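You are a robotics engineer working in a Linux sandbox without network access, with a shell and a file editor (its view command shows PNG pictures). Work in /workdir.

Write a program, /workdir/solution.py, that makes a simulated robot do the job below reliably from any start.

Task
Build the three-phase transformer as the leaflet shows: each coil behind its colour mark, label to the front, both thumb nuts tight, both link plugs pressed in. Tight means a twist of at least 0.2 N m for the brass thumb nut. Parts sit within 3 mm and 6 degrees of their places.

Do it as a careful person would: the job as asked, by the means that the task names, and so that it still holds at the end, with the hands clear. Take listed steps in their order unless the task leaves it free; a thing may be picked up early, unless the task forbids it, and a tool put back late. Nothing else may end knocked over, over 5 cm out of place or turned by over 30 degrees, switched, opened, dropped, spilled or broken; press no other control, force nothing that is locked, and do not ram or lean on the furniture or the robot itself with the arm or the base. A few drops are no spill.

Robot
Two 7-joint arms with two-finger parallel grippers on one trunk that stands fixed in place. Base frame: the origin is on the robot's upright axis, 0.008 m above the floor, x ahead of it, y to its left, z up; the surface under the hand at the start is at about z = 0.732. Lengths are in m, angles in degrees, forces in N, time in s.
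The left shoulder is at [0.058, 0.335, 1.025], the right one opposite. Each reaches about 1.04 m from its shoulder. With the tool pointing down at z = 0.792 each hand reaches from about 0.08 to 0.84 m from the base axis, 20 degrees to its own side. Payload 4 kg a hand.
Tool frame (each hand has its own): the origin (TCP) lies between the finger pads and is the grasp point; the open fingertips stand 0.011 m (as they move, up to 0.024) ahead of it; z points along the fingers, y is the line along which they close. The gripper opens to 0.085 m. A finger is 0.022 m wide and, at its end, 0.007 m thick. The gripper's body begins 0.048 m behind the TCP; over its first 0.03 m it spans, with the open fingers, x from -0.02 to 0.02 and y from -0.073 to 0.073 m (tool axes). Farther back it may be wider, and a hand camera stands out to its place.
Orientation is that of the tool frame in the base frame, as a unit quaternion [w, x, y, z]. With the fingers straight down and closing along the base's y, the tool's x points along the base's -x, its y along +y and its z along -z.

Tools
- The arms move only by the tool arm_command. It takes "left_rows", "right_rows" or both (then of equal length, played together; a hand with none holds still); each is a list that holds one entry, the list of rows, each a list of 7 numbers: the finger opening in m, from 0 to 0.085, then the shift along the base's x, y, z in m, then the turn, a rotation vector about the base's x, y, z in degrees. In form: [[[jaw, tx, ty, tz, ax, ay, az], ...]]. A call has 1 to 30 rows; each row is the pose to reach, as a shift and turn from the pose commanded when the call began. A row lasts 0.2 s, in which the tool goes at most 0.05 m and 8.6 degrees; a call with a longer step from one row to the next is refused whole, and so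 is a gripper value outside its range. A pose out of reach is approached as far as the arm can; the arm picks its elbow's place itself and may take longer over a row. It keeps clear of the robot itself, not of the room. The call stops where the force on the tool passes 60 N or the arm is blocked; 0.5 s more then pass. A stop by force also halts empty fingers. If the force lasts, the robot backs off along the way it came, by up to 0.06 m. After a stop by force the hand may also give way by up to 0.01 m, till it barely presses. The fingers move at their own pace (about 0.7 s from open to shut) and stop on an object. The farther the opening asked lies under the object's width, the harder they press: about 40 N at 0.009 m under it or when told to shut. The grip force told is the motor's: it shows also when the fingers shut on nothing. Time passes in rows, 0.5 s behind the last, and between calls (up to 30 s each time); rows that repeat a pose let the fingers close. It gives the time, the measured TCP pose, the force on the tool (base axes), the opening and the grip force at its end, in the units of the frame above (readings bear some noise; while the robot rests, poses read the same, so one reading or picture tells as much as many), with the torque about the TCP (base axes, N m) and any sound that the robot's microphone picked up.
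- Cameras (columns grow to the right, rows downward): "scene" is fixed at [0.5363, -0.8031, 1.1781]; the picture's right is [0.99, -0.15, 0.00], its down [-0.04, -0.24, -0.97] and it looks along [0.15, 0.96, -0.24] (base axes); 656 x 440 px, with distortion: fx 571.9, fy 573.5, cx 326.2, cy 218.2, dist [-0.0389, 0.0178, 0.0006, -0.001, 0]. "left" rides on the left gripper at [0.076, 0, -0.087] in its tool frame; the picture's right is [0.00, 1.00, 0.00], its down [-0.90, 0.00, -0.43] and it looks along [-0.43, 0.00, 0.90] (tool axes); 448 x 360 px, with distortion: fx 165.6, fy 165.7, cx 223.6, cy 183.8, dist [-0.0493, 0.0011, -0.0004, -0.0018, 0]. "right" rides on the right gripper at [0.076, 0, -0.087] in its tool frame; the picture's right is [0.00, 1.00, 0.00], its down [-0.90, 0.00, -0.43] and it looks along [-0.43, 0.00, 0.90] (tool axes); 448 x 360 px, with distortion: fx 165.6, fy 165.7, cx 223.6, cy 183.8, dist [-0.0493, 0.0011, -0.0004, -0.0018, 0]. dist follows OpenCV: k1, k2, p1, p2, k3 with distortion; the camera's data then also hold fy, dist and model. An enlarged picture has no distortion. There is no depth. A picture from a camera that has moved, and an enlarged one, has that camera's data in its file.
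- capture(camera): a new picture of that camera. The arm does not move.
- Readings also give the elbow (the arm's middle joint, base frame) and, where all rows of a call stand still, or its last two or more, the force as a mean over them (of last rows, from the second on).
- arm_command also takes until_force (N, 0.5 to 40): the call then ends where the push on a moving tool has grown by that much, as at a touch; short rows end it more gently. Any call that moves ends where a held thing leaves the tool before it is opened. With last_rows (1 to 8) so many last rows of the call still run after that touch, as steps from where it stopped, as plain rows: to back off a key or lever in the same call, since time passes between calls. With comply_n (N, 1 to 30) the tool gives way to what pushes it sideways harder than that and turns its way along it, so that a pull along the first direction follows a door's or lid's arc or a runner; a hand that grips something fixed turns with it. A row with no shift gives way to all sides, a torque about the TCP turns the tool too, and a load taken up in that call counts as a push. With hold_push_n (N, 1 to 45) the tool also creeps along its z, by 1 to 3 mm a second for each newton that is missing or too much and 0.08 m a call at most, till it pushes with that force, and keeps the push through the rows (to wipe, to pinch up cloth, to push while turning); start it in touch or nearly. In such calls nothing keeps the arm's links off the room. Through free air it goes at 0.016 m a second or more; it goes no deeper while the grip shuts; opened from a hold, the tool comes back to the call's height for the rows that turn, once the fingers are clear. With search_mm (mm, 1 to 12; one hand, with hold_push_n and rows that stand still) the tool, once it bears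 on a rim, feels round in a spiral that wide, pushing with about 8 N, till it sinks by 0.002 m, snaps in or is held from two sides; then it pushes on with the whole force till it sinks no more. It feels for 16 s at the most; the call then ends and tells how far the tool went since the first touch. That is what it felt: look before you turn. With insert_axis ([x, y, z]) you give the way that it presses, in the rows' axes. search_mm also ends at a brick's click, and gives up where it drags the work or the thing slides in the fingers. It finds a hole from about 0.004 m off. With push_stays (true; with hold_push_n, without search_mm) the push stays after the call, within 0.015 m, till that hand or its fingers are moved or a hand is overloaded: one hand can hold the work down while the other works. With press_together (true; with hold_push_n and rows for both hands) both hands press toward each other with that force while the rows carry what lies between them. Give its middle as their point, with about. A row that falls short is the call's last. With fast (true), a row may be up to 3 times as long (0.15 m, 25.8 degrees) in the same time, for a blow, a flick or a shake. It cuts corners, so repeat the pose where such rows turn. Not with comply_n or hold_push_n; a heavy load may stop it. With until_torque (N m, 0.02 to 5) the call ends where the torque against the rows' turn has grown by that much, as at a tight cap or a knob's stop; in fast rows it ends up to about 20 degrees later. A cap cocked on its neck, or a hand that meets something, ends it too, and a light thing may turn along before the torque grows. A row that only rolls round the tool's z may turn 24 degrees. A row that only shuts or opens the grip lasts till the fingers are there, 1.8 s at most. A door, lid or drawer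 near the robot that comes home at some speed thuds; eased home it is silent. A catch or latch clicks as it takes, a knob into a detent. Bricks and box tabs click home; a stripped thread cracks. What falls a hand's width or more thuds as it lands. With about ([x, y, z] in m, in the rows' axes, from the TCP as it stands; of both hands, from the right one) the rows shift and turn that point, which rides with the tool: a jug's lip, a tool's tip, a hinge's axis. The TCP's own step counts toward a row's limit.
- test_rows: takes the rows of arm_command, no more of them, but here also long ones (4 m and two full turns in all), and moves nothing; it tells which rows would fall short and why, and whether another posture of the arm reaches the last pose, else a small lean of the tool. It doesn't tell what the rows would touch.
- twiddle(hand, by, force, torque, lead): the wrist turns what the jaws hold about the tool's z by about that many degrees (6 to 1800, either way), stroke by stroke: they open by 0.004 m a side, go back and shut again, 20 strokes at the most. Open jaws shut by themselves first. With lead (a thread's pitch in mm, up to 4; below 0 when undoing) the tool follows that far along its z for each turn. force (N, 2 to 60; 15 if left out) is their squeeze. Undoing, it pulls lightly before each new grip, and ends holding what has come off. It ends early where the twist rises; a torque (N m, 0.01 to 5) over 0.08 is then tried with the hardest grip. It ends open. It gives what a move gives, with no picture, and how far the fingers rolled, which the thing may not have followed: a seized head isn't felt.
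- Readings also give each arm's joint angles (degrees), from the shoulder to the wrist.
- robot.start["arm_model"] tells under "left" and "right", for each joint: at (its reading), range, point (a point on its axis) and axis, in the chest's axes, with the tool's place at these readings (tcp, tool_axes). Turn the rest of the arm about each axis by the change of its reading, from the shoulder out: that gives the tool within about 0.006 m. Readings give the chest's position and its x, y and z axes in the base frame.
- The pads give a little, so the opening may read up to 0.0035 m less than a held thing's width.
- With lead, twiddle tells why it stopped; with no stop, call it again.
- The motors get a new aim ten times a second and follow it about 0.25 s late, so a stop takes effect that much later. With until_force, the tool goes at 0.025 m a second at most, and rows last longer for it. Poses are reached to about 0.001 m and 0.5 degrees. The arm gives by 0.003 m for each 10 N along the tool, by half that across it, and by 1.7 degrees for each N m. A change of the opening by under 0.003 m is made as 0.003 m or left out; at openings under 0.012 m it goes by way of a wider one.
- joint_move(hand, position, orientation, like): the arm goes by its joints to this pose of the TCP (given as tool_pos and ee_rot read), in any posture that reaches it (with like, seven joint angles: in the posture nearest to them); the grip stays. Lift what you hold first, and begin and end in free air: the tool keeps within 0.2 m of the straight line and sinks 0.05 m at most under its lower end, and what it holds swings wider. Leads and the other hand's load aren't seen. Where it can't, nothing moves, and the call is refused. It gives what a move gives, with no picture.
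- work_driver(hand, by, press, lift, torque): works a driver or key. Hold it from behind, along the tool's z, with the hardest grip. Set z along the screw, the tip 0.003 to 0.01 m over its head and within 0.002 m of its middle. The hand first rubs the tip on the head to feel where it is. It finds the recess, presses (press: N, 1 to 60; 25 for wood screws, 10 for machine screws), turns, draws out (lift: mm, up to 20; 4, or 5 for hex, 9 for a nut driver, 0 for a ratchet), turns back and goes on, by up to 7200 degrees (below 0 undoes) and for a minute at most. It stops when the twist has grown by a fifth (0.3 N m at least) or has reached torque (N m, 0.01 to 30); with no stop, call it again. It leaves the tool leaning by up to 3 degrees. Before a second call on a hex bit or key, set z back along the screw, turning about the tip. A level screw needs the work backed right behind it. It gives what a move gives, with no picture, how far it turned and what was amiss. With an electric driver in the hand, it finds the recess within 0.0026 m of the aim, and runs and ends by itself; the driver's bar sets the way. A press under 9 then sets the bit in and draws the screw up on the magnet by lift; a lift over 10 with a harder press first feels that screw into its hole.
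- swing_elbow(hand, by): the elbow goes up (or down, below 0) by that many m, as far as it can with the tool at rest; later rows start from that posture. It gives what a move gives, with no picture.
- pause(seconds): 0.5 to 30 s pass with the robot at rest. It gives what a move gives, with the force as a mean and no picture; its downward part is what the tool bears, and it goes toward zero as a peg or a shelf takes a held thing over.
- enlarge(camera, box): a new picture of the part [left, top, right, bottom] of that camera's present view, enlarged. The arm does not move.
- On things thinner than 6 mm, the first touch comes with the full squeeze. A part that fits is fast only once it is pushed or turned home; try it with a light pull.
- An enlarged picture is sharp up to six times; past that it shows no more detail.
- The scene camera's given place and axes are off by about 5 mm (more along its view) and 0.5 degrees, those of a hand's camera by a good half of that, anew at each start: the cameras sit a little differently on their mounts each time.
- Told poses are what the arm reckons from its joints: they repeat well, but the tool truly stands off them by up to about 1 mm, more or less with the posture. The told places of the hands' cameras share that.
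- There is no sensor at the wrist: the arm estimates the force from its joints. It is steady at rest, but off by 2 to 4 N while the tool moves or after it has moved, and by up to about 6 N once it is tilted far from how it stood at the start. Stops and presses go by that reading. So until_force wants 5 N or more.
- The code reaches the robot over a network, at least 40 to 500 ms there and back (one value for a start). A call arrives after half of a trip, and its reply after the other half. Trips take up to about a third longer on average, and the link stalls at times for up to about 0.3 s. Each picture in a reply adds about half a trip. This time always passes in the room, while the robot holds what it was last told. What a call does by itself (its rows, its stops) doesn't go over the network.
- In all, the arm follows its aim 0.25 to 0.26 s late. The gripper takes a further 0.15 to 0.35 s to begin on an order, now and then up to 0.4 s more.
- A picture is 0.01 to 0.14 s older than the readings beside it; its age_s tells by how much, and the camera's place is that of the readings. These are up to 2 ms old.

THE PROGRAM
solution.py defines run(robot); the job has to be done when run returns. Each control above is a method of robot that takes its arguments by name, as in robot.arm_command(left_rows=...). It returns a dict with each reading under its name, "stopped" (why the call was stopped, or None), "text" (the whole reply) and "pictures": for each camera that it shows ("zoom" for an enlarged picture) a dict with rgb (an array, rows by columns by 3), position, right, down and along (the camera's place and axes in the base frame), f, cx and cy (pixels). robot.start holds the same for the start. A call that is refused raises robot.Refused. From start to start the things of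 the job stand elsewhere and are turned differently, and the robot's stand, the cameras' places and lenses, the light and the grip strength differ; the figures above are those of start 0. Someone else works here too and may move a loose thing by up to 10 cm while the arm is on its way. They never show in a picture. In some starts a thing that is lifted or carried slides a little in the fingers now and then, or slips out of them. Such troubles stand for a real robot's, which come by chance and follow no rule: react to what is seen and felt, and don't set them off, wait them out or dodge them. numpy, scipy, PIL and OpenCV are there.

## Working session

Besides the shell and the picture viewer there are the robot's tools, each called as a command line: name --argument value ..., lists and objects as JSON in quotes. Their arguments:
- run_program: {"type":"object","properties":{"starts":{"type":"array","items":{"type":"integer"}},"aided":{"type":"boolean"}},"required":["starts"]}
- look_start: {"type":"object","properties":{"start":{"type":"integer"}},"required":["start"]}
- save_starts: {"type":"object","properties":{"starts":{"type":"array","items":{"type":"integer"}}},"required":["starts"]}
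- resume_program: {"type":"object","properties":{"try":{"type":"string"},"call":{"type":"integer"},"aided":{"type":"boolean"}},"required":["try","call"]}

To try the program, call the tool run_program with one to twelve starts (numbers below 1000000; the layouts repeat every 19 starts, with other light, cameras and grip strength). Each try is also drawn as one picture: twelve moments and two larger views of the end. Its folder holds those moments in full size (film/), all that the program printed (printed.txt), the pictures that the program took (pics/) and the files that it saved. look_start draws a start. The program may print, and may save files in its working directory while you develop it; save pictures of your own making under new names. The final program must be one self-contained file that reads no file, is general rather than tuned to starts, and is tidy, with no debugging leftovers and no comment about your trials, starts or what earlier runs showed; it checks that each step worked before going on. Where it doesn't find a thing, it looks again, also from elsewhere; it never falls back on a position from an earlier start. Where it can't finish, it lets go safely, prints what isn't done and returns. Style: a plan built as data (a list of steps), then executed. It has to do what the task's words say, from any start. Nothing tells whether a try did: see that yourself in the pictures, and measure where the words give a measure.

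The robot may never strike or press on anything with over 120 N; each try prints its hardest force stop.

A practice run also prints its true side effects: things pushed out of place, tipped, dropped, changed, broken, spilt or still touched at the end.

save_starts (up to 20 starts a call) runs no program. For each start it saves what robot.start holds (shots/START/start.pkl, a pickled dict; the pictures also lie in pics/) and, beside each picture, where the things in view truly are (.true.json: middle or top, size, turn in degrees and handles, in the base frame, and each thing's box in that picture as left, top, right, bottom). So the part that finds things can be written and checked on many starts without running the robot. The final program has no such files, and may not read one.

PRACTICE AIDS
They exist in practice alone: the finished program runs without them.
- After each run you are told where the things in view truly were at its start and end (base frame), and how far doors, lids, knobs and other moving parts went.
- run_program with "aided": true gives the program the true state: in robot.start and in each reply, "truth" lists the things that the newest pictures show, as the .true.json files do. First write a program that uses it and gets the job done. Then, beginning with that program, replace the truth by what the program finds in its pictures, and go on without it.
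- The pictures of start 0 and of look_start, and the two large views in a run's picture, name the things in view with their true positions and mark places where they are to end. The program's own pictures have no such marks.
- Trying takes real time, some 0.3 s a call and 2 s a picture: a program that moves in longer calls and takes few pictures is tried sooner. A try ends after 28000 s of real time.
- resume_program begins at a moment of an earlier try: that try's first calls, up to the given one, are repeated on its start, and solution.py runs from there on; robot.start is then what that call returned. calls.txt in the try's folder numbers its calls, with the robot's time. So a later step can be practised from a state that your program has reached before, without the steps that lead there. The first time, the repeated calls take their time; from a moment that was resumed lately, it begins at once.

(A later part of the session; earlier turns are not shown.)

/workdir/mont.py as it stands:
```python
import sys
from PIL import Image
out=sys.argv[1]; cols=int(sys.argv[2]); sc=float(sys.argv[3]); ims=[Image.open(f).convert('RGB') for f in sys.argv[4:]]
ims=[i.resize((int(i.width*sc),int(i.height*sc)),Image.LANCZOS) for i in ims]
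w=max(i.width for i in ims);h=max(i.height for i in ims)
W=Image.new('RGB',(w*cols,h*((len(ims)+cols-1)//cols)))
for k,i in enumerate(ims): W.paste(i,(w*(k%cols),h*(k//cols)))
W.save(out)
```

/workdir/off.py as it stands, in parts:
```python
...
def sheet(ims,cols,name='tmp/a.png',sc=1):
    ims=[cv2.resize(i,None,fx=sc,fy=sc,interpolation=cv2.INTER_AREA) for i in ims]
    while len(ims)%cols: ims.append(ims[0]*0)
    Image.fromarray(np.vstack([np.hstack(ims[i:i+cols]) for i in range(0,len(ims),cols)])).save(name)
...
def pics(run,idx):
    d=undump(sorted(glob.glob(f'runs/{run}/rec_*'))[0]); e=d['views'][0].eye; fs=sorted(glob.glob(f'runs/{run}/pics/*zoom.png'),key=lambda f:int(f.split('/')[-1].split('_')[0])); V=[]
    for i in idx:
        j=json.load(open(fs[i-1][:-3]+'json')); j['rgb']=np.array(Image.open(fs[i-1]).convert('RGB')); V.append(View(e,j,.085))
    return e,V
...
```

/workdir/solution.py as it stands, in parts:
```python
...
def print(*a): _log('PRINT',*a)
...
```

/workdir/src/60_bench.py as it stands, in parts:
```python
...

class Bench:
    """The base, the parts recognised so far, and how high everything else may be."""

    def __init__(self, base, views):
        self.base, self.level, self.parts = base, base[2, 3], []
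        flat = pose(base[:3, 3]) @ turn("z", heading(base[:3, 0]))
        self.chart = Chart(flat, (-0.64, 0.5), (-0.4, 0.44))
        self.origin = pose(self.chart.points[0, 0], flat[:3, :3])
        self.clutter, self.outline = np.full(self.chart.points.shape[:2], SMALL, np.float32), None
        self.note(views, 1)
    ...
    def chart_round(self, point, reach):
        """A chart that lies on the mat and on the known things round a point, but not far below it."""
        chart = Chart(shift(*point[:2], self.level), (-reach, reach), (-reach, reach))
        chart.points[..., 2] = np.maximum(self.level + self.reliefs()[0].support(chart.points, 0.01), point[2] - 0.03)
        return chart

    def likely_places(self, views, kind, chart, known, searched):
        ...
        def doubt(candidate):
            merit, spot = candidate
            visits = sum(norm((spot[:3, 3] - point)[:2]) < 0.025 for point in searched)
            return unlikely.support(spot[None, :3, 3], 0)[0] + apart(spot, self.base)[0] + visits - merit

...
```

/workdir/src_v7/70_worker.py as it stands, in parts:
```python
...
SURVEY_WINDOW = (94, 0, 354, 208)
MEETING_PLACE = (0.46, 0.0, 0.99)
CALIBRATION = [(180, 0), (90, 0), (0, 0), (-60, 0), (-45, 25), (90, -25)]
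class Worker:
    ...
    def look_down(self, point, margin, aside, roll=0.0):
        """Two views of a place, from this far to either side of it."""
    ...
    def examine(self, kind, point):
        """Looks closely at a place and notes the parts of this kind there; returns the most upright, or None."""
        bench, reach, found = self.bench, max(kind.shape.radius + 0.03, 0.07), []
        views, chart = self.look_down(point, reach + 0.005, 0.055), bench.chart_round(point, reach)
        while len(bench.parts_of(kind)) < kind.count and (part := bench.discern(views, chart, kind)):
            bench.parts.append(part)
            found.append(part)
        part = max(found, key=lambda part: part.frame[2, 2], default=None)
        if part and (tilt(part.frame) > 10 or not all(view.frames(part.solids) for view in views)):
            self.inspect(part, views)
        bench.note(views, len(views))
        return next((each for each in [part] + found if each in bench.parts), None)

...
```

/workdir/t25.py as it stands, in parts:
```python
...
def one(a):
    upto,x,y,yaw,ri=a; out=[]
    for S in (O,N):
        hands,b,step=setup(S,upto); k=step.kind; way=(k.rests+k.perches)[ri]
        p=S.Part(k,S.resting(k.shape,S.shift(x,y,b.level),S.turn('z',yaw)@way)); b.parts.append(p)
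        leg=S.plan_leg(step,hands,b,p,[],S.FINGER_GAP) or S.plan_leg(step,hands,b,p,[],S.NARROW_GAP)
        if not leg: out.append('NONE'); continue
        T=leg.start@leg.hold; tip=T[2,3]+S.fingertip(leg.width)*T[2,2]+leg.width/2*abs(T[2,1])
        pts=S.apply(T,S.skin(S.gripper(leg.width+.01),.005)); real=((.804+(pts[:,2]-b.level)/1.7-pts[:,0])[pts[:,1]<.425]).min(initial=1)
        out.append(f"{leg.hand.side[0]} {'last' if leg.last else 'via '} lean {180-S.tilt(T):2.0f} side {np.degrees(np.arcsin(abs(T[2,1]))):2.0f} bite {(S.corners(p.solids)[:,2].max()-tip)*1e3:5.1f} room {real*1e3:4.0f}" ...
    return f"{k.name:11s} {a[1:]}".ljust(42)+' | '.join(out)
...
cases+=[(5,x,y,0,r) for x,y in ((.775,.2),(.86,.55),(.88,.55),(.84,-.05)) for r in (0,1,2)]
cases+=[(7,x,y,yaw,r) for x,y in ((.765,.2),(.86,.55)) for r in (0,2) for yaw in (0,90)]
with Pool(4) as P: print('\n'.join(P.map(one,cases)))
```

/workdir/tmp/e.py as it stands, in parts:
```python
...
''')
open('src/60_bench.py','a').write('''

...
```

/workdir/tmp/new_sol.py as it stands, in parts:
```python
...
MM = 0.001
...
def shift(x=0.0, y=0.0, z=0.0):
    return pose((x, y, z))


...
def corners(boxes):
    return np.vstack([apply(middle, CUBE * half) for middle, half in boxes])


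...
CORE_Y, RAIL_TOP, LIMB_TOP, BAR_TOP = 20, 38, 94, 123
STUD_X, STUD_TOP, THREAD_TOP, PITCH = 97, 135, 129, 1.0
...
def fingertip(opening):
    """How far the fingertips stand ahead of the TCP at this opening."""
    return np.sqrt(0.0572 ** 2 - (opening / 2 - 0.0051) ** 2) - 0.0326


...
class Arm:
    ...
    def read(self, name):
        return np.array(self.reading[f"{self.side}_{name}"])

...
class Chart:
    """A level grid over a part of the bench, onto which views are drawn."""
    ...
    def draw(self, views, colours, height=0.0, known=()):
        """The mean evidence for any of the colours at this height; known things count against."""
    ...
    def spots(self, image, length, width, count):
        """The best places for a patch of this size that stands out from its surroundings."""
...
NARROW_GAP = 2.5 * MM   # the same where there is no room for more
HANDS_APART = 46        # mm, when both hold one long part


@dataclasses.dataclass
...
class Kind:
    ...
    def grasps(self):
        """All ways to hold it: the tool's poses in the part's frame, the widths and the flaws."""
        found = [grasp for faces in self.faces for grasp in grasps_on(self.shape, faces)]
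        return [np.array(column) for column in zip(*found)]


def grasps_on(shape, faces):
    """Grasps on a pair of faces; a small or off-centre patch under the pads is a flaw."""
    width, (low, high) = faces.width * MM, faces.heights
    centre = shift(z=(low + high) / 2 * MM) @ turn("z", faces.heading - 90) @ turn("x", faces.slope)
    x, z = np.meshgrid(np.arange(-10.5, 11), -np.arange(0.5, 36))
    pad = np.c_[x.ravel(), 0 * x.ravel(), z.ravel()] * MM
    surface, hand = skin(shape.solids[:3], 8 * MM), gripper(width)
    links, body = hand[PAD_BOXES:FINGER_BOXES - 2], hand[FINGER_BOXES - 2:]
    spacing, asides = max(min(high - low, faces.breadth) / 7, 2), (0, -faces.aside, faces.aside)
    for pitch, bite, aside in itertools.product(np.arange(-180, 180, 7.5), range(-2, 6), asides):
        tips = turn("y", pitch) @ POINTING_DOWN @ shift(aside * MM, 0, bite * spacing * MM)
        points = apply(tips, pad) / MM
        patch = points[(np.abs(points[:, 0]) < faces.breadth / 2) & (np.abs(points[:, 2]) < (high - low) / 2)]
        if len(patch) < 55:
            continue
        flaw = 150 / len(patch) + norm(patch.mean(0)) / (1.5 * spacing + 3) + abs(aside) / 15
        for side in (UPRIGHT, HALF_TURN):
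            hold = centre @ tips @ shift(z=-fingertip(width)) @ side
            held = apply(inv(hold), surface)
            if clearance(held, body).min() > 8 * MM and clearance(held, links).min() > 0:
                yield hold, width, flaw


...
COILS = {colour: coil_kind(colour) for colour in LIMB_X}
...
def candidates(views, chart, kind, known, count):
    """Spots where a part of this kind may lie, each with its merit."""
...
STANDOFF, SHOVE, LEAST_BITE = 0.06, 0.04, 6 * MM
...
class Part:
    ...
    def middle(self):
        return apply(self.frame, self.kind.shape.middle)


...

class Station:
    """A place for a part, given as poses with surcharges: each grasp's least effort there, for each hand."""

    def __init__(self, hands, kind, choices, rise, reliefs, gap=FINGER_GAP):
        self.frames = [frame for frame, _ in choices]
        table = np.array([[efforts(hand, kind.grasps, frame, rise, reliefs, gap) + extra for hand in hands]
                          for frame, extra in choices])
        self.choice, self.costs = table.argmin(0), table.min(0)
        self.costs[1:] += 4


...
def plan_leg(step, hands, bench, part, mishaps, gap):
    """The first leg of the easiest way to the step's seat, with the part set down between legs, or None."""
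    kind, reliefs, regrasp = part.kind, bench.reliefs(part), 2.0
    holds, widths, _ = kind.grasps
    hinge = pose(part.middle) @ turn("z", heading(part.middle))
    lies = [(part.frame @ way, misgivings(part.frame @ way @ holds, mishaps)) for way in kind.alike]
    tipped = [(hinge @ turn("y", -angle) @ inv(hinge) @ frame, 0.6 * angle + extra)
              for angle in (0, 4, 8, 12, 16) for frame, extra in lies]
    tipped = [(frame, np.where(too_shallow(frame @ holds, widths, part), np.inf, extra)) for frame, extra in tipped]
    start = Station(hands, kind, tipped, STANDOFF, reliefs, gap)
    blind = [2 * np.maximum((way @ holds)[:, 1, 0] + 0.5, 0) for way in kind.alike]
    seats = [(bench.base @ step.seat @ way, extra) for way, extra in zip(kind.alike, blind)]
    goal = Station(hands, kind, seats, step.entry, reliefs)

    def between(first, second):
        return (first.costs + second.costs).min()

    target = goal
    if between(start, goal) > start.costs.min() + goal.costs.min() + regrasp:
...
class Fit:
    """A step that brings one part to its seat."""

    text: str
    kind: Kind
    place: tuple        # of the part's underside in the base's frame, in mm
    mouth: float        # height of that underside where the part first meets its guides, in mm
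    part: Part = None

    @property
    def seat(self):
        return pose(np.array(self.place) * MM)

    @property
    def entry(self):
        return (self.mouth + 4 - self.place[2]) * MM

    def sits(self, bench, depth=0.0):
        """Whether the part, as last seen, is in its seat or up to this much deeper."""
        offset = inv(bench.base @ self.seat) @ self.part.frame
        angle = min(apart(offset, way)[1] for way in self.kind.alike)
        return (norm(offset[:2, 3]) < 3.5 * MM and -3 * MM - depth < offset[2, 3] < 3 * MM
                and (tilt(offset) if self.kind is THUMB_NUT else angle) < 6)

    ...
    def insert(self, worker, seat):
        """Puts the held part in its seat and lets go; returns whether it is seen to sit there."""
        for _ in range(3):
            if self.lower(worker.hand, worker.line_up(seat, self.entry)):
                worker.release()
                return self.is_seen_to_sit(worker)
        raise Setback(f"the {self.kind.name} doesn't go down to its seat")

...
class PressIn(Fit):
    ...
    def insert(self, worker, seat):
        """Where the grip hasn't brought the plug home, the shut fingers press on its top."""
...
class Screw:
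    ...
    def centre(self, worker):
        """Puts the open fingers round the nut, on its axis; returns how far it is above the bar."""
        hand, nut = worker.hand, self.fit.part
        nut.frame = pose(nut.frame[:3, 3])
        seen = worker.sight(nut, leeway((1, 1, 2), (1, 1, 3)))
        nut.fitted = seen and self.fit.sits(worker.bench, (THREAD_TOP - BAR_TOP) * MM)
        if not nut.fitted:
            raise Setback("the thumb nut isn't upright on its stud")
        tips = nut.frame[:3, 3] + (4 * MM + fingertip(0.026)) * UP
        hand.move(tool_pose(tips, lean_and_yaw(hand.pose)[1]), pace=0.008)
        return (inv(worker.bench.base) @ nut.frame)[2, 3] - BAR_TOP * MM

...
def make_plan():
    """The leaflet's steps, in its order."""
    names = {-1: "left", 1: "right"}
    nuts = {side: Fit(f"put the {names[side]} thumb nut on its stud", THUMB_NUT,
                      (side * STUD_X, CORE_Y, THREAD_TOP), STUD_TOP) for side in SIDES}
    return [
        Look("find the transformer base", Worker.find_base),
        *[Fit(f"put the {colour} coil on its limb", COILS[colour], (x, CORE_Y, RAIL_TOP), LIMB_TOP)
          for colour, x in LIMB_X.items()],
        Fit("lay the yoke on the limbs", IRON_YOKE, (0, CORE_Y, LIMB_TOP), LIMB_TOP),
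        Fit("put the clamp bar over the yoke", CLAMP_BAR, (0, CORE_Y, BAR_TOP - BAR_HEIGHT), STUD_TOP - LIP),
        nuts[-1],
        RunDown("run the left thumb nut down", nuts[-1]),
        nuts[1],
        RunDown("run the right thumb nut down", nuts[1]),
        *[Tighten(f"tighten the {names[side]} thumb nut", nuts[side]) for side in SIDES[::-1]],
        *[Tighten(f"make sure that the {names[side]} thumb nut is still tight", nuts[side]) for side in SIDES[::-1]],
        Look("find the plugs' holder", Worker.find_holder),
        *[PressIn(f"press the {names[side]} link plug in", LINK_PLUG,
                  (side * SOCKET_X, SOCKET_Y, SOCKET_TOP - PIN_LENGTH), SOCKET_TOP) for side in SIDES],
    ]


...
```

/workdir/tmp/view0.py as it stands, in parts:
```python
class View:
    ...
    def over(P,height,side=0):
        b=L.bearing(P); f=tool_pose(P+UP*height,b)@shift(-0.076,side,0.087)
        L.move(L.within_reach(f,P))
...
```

View /workdir/tmp/m.png

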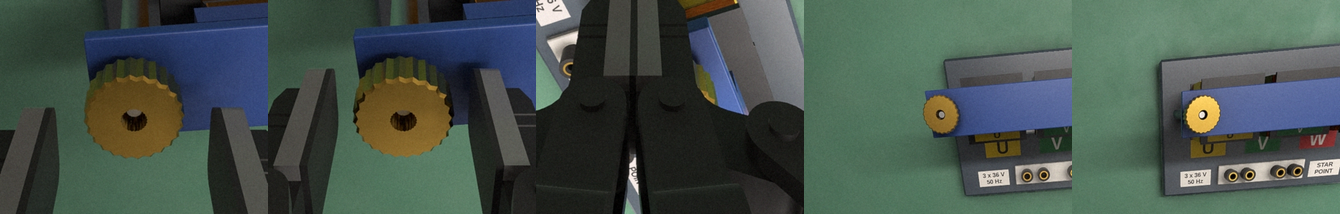

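```bash
cd /workdir && cp src_v7/60_bench.py src/60_bench.py && python3 - <<'E'
def sub(p,*pairs):
    s=open(p).read()
    for a,b in pairs:
        assert s.count(a)==1,(p,a); s=s.replace(a,b)
    open(p,'w').write(s)
sub('src/45_parts.py',
('''HANDS_APART = 46        # mm, when both hold one long part
''','''HANDS_APART = 46        # mm, when both hold one long part
LEAST_BITE = 5          # mm that each pad should reach past the edge of a face
'''),
('''        if len(patch) < 55:
''','''        if len(patch) < 55 or np.ptp(patch[:, ::2], axis=0).min() + 1.1 < LEAST_BITE:
'''))
sub('src/60_bench.py',
('''class Station:
''','''def shallowness(tools, widths, part):
    """A surcharge for grasps whose higher pad gets hardly below the part's top; inf where it may pass over."""
    lowest = (tools[:, 2, 3] + fingertip(widths) * tools[:, 2, 2]
              + widths / 2 * abs(tools[:, 2, 1]) - 11 * MM * abs(tools[:, 2, 0]))
    lack = LEAST_BITE - (corners(part.solids)[:, 2].max() - lowest) / MM
    return np.where(lack > LEAST_BITE / 2, np.inf, 10 * np.maximum(lack, 0))


class Station:
'''),
('''    start = Station(hands, kind, tipped, STANDOFF, reliefs, gap)
''','''    tipped = [(frame, extra + shallowness(frame @ holds, widths, part)) for frame, extra in tipped]
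    start = Station(hands, kind, tipped, STANDOFF, reliefs, gap)
'''))
sub('src/80_plan.py',
('''    part: Part = None
''','''    depth: float = 0    # how far the part may be screwed down from its place, in mm
    part: Part = None
'''),
('''    def sits(self, bench, depth=0.0):
        """Whether the part, as last seen, is in its seat or up to this much deeper."""
''','''    def sits(self, bench):
        """Whether the part, as last seen, is in its seat."""
'''),
('''-3 * MM - depth < offset[2, 3] < 3 * MM''','''-3 - self.depth < offset[2, 3] / MM < 3'''),
('''self.fit.sits(worker.bench, (THREAD_TOP - BAR_TOP) * MM)''','''self.fit.sits(worker.bench)'''),
('''(side * STUD_X, CORE_Y, THREAD_TOP), STUD_TOP) for''','''(side * STUD_X, CORE_Y, THREAD_TOP), STUD_TOP, THREAD_TOP - BAR_TOP) for'''))
E
python3 build.py && cp solution.py tmp/new_sol.py && python3 - <<'E'
import sys; sys.path.insert(0,'/workdir/tmp')
import new_sol as N, old_sol as O
for n in ('IRON_YOKE','CLAMP_BAR','THUMB_NUT','LINK_PLUG'): print(n,len(getattr(O,n).grasps[0]),len(getattr(N,n).grasps[0]))
E
./lg.sh 061_start3993 150 | sed -n '/^\[126 /,/===== lay the yoke/p' | grep -E "rec red|inspect|leg|Could|DISOWN" | cut -c1-135 | head -40
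```

```text
2106 lines
IRON_YOKE 1088 1088
CLAMP_BAR 2120 2108
THUMB_NUT 1692 1692
LINK_PLUG 4432 4416
[126 p40 t211] PRINT Could not put the red coil on its limb: a move ended early (stopped in row 7: the held thing left the tool; the co
[201 p64 t309] PRINT Could not put the red coil on its limb: no loose red coil is in sight
[251 p80 t379] rec red coil 0.80 col 0.50 err [489.9 -261.4 10.9] dyaw 94 tilt 157/180
[281 p90 t431] rec red coil 0.82 col 0.65 err [547. -259.2 12.5] dyaw -99 tilt 153/180
[287 p92 t444] PRINT Could not put the red coil on its limb: no loose red coil is in sight
[331 p106 t506] rec red coil 1.68 col 0.71 err [-0.5 0.6 0. ] dyaw -179 tilt 180/180
[337 p108 t516] inspect red coil 1.60 err [-0.4 0.6 -0.1] dyaw 0 tilt 180/180
[337 p108 t516] rec red coil 1.60 col 0.73 err [-0.4 0.6 -0.1] dyaw 0 tilt 180/180
[337 p108 t516] leg left via [337.2 64.9 762.2] tilt 90 tips [4.8 -0. 30.8] w 0.052000000000000005 | pick lean 45 roll 51 tipped 0 | pu
[359 p113 t572] rec red coil 1.65 col 0.70 err [-0.2 0.8 -0.4] dyaw 133 tilt 90/90
[365 p115 t582] inspect red coil 1.37 err [-0.1 0.7 0.1] dyaw 25 tilt 90/90
[365 p115 t582] inspect red coil 1.37 err [-0.1 0.7 0.1] dyaw -148 tilt 90/90
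[365 p115 t582] rec red coil 1.37 col 0.62 err [-0.1 0.7 0.1] dyaw -148 tilt 90/90
[365 p115 t582] leg left last tips [-0.2 0. 34.5] w 0.052000000000000005 | pick lean 52 roll 97 tipped 0 | put lean 37 roll -71 9.5s
```

```bash
cd /workdir && sed -n '/^\[126 /,/^\[331 /p' runs/061_start3993/log.txt | grep -E "nothing at|survey|Could|1\.68" | sed -E 's/ +/ /g; s/ p[0-9]+ t[0-9]+//' | cut -c1-90 | tr '\n' ';'; echo; sed -i 's/^cases+=\[(7,x/cases+=[(4,.835,.021,-99,0)]*0+[(7,.606,-.008,54,0),(7,.377,.122,-2,0),(7,.377,.122,-2,2),(7,.377,.122,-2,4)]+[(7,x/; s/tip=T\[2,3\]+/tip=T[2,3]-.011*abs(T[2,0])+/' t25.py; python3 t25.py | cut -c1-140 | sed -E 's/ +/ /g' | grep -v -E "0.84, -0.05|0.88, 0.55"; python3 mont.py tmp/m.png 3 0.6 runs/061_start3993/film/03_*.png runs/061_start3993/film/04_*.png runs/061_start3993/film/05_*.png; ls runs/061_start3993/film | tr '\n' ' '
```

```text
[126] PRINT Could not put the red coil on its limb: a move ended early (stopped in row 7 (;[134] nothing at [550.1 416.4 753.7];[152] survey;[158] nothing at [422.4 525.1 759.9];[165] nothing at [848.9 32.3 759.9];[171] nothing at [561.7 145.3 797.9];[177] nothing at [559.7 209.3 850. ];[183] nothing at [507.7 161.3 839.9];[189] nothing at [422.4 525.1 759.9];[195] nothing at [846.9 146.3 759.9];[201] nothing at [848.9 32.3 759.9];[201] PRINT Could not put the red coil on its limb: no loose red coil is in sight;[209] nothing at [422.4 525.1 759.9];[215] nothing at [846.9 146.3 759.9];[221] nothing at [848.9 32.3 759.9];[239] survey;[245] nothing at [962.3 186.3 759.9];[251] nothing at [963.6 224.3 759.9];[257] nothing at [505.7 191.3 773.9];[263] nothing at [559.7 127.3 773.9];[269] nothing at [521.7 111.3 839.9];[275] nothing at [962.3 186.3 759.9];[281] nothing at [963.6 224.3 759.9];[287] nothing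 at [426.5 517.2 759.9];[287] PRINT Could not put the red coil on its limb: no loose red coil is in sight;[295] nothing at [844.7 158.3 759.9];[301] nothing at [962.3 186.3 759.9];[307] nothing at [848.8 38.3 759.9];[325] survey;[331] recognise red coil 1.68 col 0.71 at [429.5 525.6 760. ] err [-0.5 0.6 0. ] dyaw -179;
clamp bar (0.72, 0.317, 90, 0) l last lean 0 side 0 bite 11.8 room 56 | l last lean 0 side 0 bite 11.8 room 56
clamp bar (0.74, 0.317, 90, 0) l last lean 0 side 0 bite 11.8 room 36 | l last lean 0 side 0 bite 11.8 room 36
clamp bar (0.752, 0.317, 90, 0) l last lean 4 side 4 bite 2.5 room 31 | l last lean 8 side 7 bite 8.1 room 28
clamp bar (0.765, 0.317, 90, 0) l last lean 16 side 15 bite 0.3 room 24 | l last lean 11 side 11 bite 4.9 room 19
clamp bar (0.775, 0.317, 90, 0) l last lean 15 side 15 bite -0.6 room 14 | l last lean 11 side 11 bite 4.9 room 9
clamp bar (0.735, 0.3, 75, 0) l last lean 8 side 0 bite 11.1 room 42 | l last lean 8 side 0 bite 11.1 room 42
clamp bar (0.84, 0.6, 100, 0) NONE | NONE
clamp bar (0.86, 0.55, 60, 0) l last lean 30 side 0 bite 13.0 room 39 | l last lean 30 side 0 bite 13.0 room 39
clamp bar (0.86, 0.55, 110, 0) NONE | NONE
clamp bar (0.85, 0.55, 20, 0) l last lean 23 side 0 bite 11.7 room 1000 | l last lean 23 side 0 bite 11.7 room 1000
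iron yoke (0.77, 0.3, 90, 0) l last lean 12 side 11 bite 4.1 room 25 | l last lean 16 side 15 bite 7.0 room 24
iron yoke (0.86, 0.55, 105, 0) NONE | NONE
green coil (0.76, 0.3, 0, 0) l last lean 0 side 0 bite 40.1 room 42 | l last lean 0 side 0 bite 40.1 room 42
thumb nut (0.775, 0.2, 0, 0) l last lean 15 side 0 bite 14.1 room 22 | l last lean 15 side 0 bite 14.1 room 22
thumb nut (0.775, 0.2, 0, 1) l via lean 52 side 0 bite 13.7 room 16 | l via lean 52 side 0 bite 13.7 room 16
thumb nut (0.775, 0.2, 0, 2) l via lean 19 side 19 bite 8.1 room 18 | l via lean 19 side 19 bite 8.1 room 18
thumb nut (0.86, 0.55, 0, 0) l last lean 22 side 0 bite 13.4 room 1000 | l last lean 22 side 0 bite 13.4 room 1000
thumb nut (0.86, 0.55, 0, 1) l via lean 52 side 0 bite 13.7 room 349 | l via lean 52 side 0 bite 13.7 room 349
thumb nut (0.86, 0.55, 0, 2) l last lean 43 side 18 bite 10.5 room 6 | l last lean 43 side 18 bite 10.5 room 6
link plug (0.606, -0.008, 54, 0) l via lean 0 side 0 bite 10.5 room 169 | l via lean 0 side 0 bite 10.5 room 169
link plug (0.377, 0.122, -2, 0) l last lean 60 side 0 bite 10.7 room 390 | l last lean 60 side 0 bite 10.7 room 390
link plug (0.377, 0.122, -2, 2) l via lean 0 side 0 bite 28.1 room 387 | l via lean 0 side 0 bite 28.1 room 387
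link plug (0.377, 0.122, -2, 4) l via lean 52 side 0 bite 31.7 room 390 | l via lean 52 side 0 bite 31.7 room 390
link plug (0.765, 0.2, 0, 0) l via lean 16 side 15 bite 1.2 room 23 | l via lean 8 side 8 bite 5.0 room 17
link plug (0.765, 0.2, 90, 0) l via lean 8 side 0 bite 9.9 room 27 | l via lean 8 side 0 bite 9.9 room 27
link plug (0.765, 0.2, 0, 2) l via lean 30 side 0 bite 26.4 room 30 | l via lean 30 side 0 bite 26.4 room 30
link plug (0.765, 0.2, 90, 2) l via lean 4 side 4 bite 12.0 room 31 | l via lean 4 side 4 bite 12.0 room 31
link plug (0.86, 0.55, 0, 0) NONE | NONE
link plug (0.86, 0.55, 90, 0) l via lean 22 side 0 bite 10.7 room 1000 | l via lean 22 side 0 bite 10.7 room 1000
link plug (0.86, 0.55, 0, 2) l via lean 45 side 0 bite 27.7 room 1000 | l via lean 45 side 0 bite 27.7 room 1000
link plug (0.86, 0.55, 90, 2) NONE | NONE
00_0s.png 01_40s.png 02_107s.png 03_152s.png 04_218s.png 05_344s.png 06_481s.png 07_758s.png 08_906s.png 09_1092s.png 10_1405s.png 11_1570s.png 
```

View /workdir/tmp/m.png

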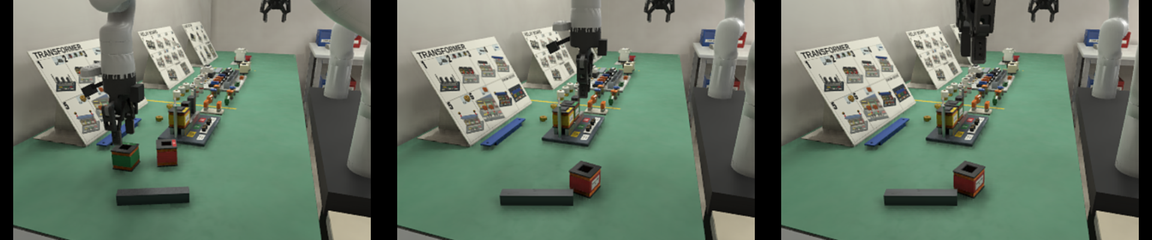

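```bash
cd /workdir && grep -E "^\[(158|189|209|287|331) .*recognise" runs/061_start3993/log.txt | sed -E 's/ +/ /g' | cut -c1-140; grep -l is_other_coil t*.py; grep -l "colour_fit" t2[0-4].py; cat t24.py | head -30; grep -n -A22 "^def colour_fit" src/40_sight.py
```

```text
[331 p106 t506] recognise red coil 1.68 col 0.71 at [429.5 525.6 760. ] err [-0.5 0.6 0. ] dyaw -179 tilt 180/180
t21.py
t22.py
from off import *
e,V,b=replay('052_start1025')
vs=V(1,2,3,47,49,52); ims=[]
P=np.c_[b.outline[:,0],np.full(len(b.outline),b.level)]; Q=np.vstack([np.linspace(P[i-1],P[i],300) for i in range(len(P))])
for v in vs:
    im=v.rgb.copy(); im[b.bare(v)==0]//=2
    for q in v.project(Q):
        if abs(q).max()<2000: cv2.circle(im,tuple(np.int32(q).tolist()),1,(255,0,0),-1)
    ims.append(im); print(v.camera[:3,3],v.tool[:3,3])
sheet(ims,3)
290:def colour_fit(views, shape, frame, blockers=()):
291-    """How well the colours match at this pose, from -1 to 1."""
292-    score, whole = colour_score(views, shape, frame[None, :3, :3], apply(frame, shape.middle)[None], 1, blockers)
293-    return float(score[0] / whole[0])
294-
295-
296-def climb(views, shape, frames, slack, keep=1, rounds=14):
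297-    """Improves many poses by random steps, dropping the worse ones; returns the best few."""
298-    random, tries = np.random.default_rng(0), 10
299-    axes = np.array([frame[:3, :3] for frame in frames])
300-    middles = np.array([apply(frame, shape.middle) for frame in frames])
301-    for count in range(rounds):
302-        tries = min(max(tries, 240 // len(axes)), 60)
303-        steps = random.normal(size=(len(axes), tries, 6)) * 0.12 ** (count / rounds)
304-        steps *= random.random(steps.shape) < 0.6
305-        steps[:, 0] = 0
306-        steps = steps.reshape(-1, 6) @ slack.T
307-        axes = Rotation.from_rotvec(steps[:, 3:]).as_matrix() @ np.repeat(axes, tries, 0)
308-        middles = np.repeat(middles, tries, 0) + steps[:, :3]
309-        scores = colour_score(views, shape, axes, middles, 5 if len(axes) > 400 else 1)[0].reshape(-1, tries)
310-        order = np.argsort(-scores.max(1))[:max(keep, int(0.55 * len(scores)))]
311-        best = order * tries + scores.argmax(1)[order]
312-        axes, middles = axes[best], middles[best]
```

```bash
cd /workdir && cat off.py; sed -n '/^class Chart/,/^def /p' src/40_sight.py; sed -n '/def looks_like/,/^    def /p' src/40_sight.py; grep -n -B1 -A16 '"red"' src/40_sight.py | head -50
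```

```text
import glob,pickle,time
exec(''.join(open(f).read()+'\n\n' for f in sorted(glob.glob('src/[0-8]*.py'))))
from PIL import Image
np.set_printoptions(precision=2,suppress=True,linewidth=200)
class E0: pass
def load(f):
    D=pickle.load(open(f,'rb')); e=E0(); e.correction=np.eye(4); e.balance=None
    ms=[inv(d['tool'])@camera_pose(d['pic']) for d in D]; st=np.array([step_between(ms[0],m) for m in ms]); e.mount=nudged(ms[0],st.mean(0)); e.sd=st.std(0)
    V=[View(e,d['pic'],d['opening']) for d in D]
    for v,d in zip(V,D): v.tag=d['tag']
    T=list({(t['name'],tuple(t['centre'])):t for d in D for t in d['truth']}.values())
    return e,V,T
def tp(t): return pose([*t['centre'][:2],t['foot_top_z'][0]])@turn('z',t['yaw'])
def mmdeg(s): return np.r_[s[:3]*1e3,np.degrees(s[3:])]
def overlay(v,items,sc=1.0,blockers=()):
    im=cv2.resize(v.rgb,None,fx=sc,fy=sc,interpolation=cv2.INTER_CUBIC)
    for shape,f in items:
        eye=v.camera[:3,3]; P=apply(f,shape.outline(apply(inv(f),eye))[:,:3]); P=P[~hidden(eye,P,placed(f,shape.solids),-0.00025)&~hidden(eye,P,v.hand+list(blockers))]
        for q in v.project(P):
            if abs(q).max()<2000: cv2.circle(im,tuple(int(round(w*16)) for w in (q+.5)*sc-.5),13,(255,0,255),-1,cv2.LINE_AA,4)
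    return im
def sheet(ims,cols,name='tmp/a.png',sc=1):
    ims=[cv2.resize(i,None,fx=sc,fy=sc,interpolation=cv2.INTER_AREA) for i in ims]
    while len(ims)%cols: ims.append(ims[0]*0)
    Image.fromarray(np.vstack([np.hstack(ims[i:i+cols]) for i in range(0,len(ims),cols)])).save(name)
KINDS={'iron yoke':IRON_YOKE,'clamp bar':CLAMP_BAR,'brass thumb nut':THUMB_NUT,'link plug':LINK_PLUG}|{c+' coil':COILS[c] for c in LIMB_X}
def ready(f):
    e,V,T=load(f); b=tp([t for t in T if t['name']=='transformer base'][0]); e.tint=mat_tint([v.rgb for v in V[:6]])
    return e,V,T,fit_mount([v for v in V if v.tag=='base'],e,b,[])
def undump(f):
    d=pickle.load(open(f,'rb')); e=E0(); e.__dict__.update(d['eye'])
    d['views']=[View(e,dict(rgb=v['rgb'],f=v['focus'],cx=v['centre'][0]+.5,cy=v['centre'][1]+.5,position=v['told'][:3,3],right=v['told'][:3,0],down=v['told'][:3,1],along=v['told'][:3,2]),v['opening']) for v in d['views']]
    d['K']={k.name:k for k in [*KINDS.values(),PLUG_HOLDER]}[d['kind']]; return d
import json
def pics(run,idx):
    d=undump(sorted(glob.glob(f'runs/{run}/rec_*'))[0]); e=d['views'][0].eye; fs=sorted(glob.glob(f'runs/{run}/pics/*zoom.png'),key=lambda f:int(f.split('/')[-1].split('_')[0])); V=[]
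    for i in idx:
        j=json.load(open(fs[i-1][:-3]+'json')); j['rgb']=np.array(Image.open(fs[i-1]).convert('RGB')); V.append(View(e,j,.085))
    return e,V
def replay(run,opening=.085):
    """eye, picture getter and bench of a try without dumps"""
    e=undump(sorted(glob.glob('runs/053_start655102/rec_*'))[0])['views'][0].eye; e.correction=np.eye(4)
    fs=sorted(glob.glob(f'runs/{run}/pics/*zoom.png'),key=lambda f:int(f.split('/')[-1].split('_')[0]))
    def V(*idx):
        return [View(e,json.load(open(fs[i-1][:-3]+'json'))|dict(rgb=np.array(Image.open(fs[i-1]).convert('RGB'))),opening) for i in idx]
    o=V(1,2,3,4,5,6); e.tint=mat_tint([v.rgb for v in o]); base=recognise_base(o,Chart(shift(z=NOMINAL_LEVEL),(.2,1.05),(-.4,.9)))
    c=V(7,8,9,10,11,12); e.tint=mat_tint([v.rgb for v in c])
    return e,V,Bench(fit_mount(c,e,base,[]),o)
class Chart:
    """A level grid over a part of the bench, onto which views are drawn."""

    CELL = 2 * MM

    def __init__(self, frame, x_range, y_range):
        x, y = np.meshgrid(np.arange(*x_range, self.CELL), np.arange(*y_range, self.CELL))
        self.frame, self.points = frame, apply(frame, np.stack([x, y, 0 * x], -1))

    def draw(self, views, colours, height=0.0, known=()):
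        """The mean evidence for any of the colours at this height; known things count against."""
        total, seen = 0, 0
        for view in views:
            pixels = view.project(self.points + height * UP)
            weight = np.where(view.cover(known, MM), np.float32(-0.1), np.float32(1))
            total += sample(np.where(weight < 0, weight, view.looks_like(*colours)), pixels)
            seen += sample(np.abs(weight) * view.unblocked, pixels)
        return ((total - 0.05) / (seen + 0.05)).astype(np.float32)

    def without_lines(self, image):
        """A drawing with small holes filled, less what is as thin as the marking tape."""
        filled = cv2.morphologyEx(image, cv2.MORPH_CLOSE, round_kernel(4 * MM / self.CELL))
        return cv2.morphologyEx(filled, cv2.MORPH_OPEN, round_kernel(8 * MM / self.CELL))

    def spots(self, image, length, width, count):
        """The best places for a patch of this size that stands out from its surroundings."""
        reach = int((length / 2 + 0.015) / self.CELL)
        x, y = np.meshgrid(*[np.arange(-reach, reach + 1) * self.CELL] * 2)
        angles = np.arange(0, 180, 6) if length > 2 * width else [0]
        responses = []
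        for angle in np.radians(angles):
            along, across = x * np.cos(angle) + y * np.sin(angle), y * np.cos(angle) - x * np.sin(angle)
            outside = np.hypot(np.maximum(np.abs(along) - (length - width) / 2, 0), across) - width / 2
            core, rim = outside < 0, np.abs(outside - 0.009) < 0.004
            kernel = np.float32(0.6 * core / core.sum() - 0.4 * rim / rim.sum())
            responses.append(cv2.filter2D(image, -1, kernel, borderType=cv2.BORDER_REPLICATE))
        best, turns, found = np.max(responses, 0), np.argmax(responses, 0), []
        while len(found) < count and best.max() > 0.15:
            cell = np.unravel_index(best.argmax(), best.shape)
            spot = pose(self.points[cell], self.frame[:3, :3]) @ turn("z", angles[turns[cell]])
            found.append((best[cell], spot))
            near = np.abs(apply(inv(spot), self.points)[..., :2]) < (0.7 * length, 0.7 * width)
            best[near.all(-1)] = 0
        return found
    def looks_like(self, *colours):
        return self.evidence[[COLOURS.index(colour) for colour in colours]].max(0)

    def project(self, points, camera=None):
50-        "mat": np.maximum(matlike * (1 - dark), glare),
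51:        "red": hued(-2, 15, 0.33),
52-        "green": hued(133, 15, 0.3) * ramp(saturation, 0.35, 0.43),
53-        "yellow": hued(55, 13, 0.38),
54-        "blue": hued(215, 22, 0.28),
55-        "orange": np.maximum(hued(28, 15, 0.36), hued(38, 14, 0.2) * ramp(value, 0.9, 0.96)),
56-        "brass": np.maximum(hued(65, 33, 0.2), gleam),
57-        "iron": np.maximum(grey * ramp(light, 1.3, 1.05), dark),
58-        "white": grey * ramp(light, 0.55, 0.85),
59-        "pin": 0.4 * (1 - hued(28, 15, 0.36)) + 0.6 * grey,
60-        "hole": ramp(light, 0.85, 0.55),
61-    }
62-    maps["holder"] = np.maximum(maps["white"], 0.8 * maps["orange"])
63-    maps["glossy green"] = np.maximum(maps["green"], 0.65 * maps["mat"])
64-    return np.stack([maps[name] for name in COLOURS]).astype(np.float32)
65-
66-
67-class View:
```

```bash
cd /workdir && grep -E "^\[(158|189|209|287) .*nothing" runs/061_start3993/log.txt | cut -c1-20 | tr '\n' ' '; cat > t26.py <<'E'
from off import *
import re
run='061_start3993'; L=open(f'runs/{run}/log.txt').read()
K=COILS['red']; ims=[]
for n in (158,287,331):
    p=int(re.search(rf'\[{n} p(\d+)',L)[1]); e,V=pics(run,[p-1,p])
    ch=Chart(shift(.4224,.5251,.734),(-.075,.075),(-.075,.075)); h=1.3*K.shape.middle[2]
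    a=ch.draw(V,K.colours,h,[]); own=np.maximum(ch.draw(V,K.colours[:1],h,[])+.8,0)
    each=np.max([np.maximum(ch.draw([v],K.colours[:1],h,[])+.8,0) for v in V],0)
    print(n,'all',[round(float(m),2) for m,_ in ch.spots(a,*K.footprint,2)],'own',cv2.blur(own,(45,45)).max(),cv2.blur(each,(45,45)).max(),len(candidates(V,ch,K,[],2)))
    ims+=[v.rgb for v in V]
sheet(ims,6,sc=.48)
E
python3 t26.py
```

```text
[158 p50 t249] nothi [189 p60 t294] nothi [209 p66 t322] nothi [287 p92 t444] nothi 158 all [0.74, 0.24] own 8.148155e-05 0.00037978252 0
287 all [0.74, 0.24] own 0.00035542133 0.0009902822 0
331 all [0.72, 0.24] own 0.022019433 0.050490934 1
```

View /workdir/tmp/a.png

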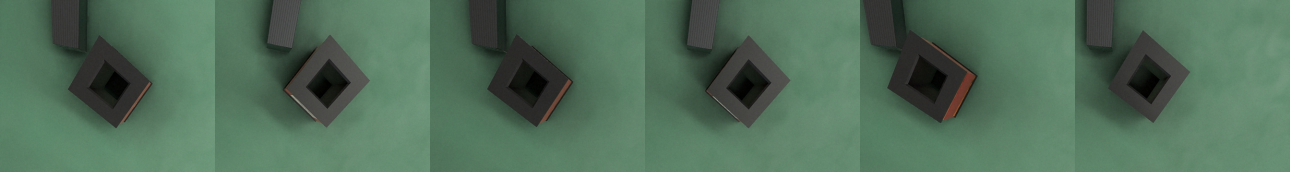

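```bash
cd /workdir && python3 - <<'E'
def sub(p,*pairs):
    s=open(p).read()
    for a,b in pairs:
        assert s.count(a)==1,(p,a); s=s.replace(a,b)
    open(p,'w').write(s)
sub('src/60_bench.py',
('''            visits = sum(norm((spot[:3, 3] - point)[:2]) < 0.025 for point in searched)
''','''            visits = count_near(spot[:3, 3], searched)
'''),
('''class Bench:
''','''def count_near(point, places):
    return sum(norm((point - place)[:2]) < 0.025 for place in places)


class Bench:
'''))
sub('src/70_worker.py',
('''        views, chart = self.look_down(point, reach + 0.005, 0.055), bench.chart_round(point, reach)
''','''        aside = LOOKS_ASIDE[count_near(point, self.searched) % len(LOOKS_ASIDE)]
        views, chart = self.look_down(point, reach + 0.005, aside), bench.chart_round(point, reach)
'''),
('''MEETING_PLACE =''','''LOOKS_ASIDE = (0.055, 0.1)      # for a first close look at a place, and for a second one
MEETING_PLACE ='''))
E
./mk.sh
```

```text
2220 lines
```

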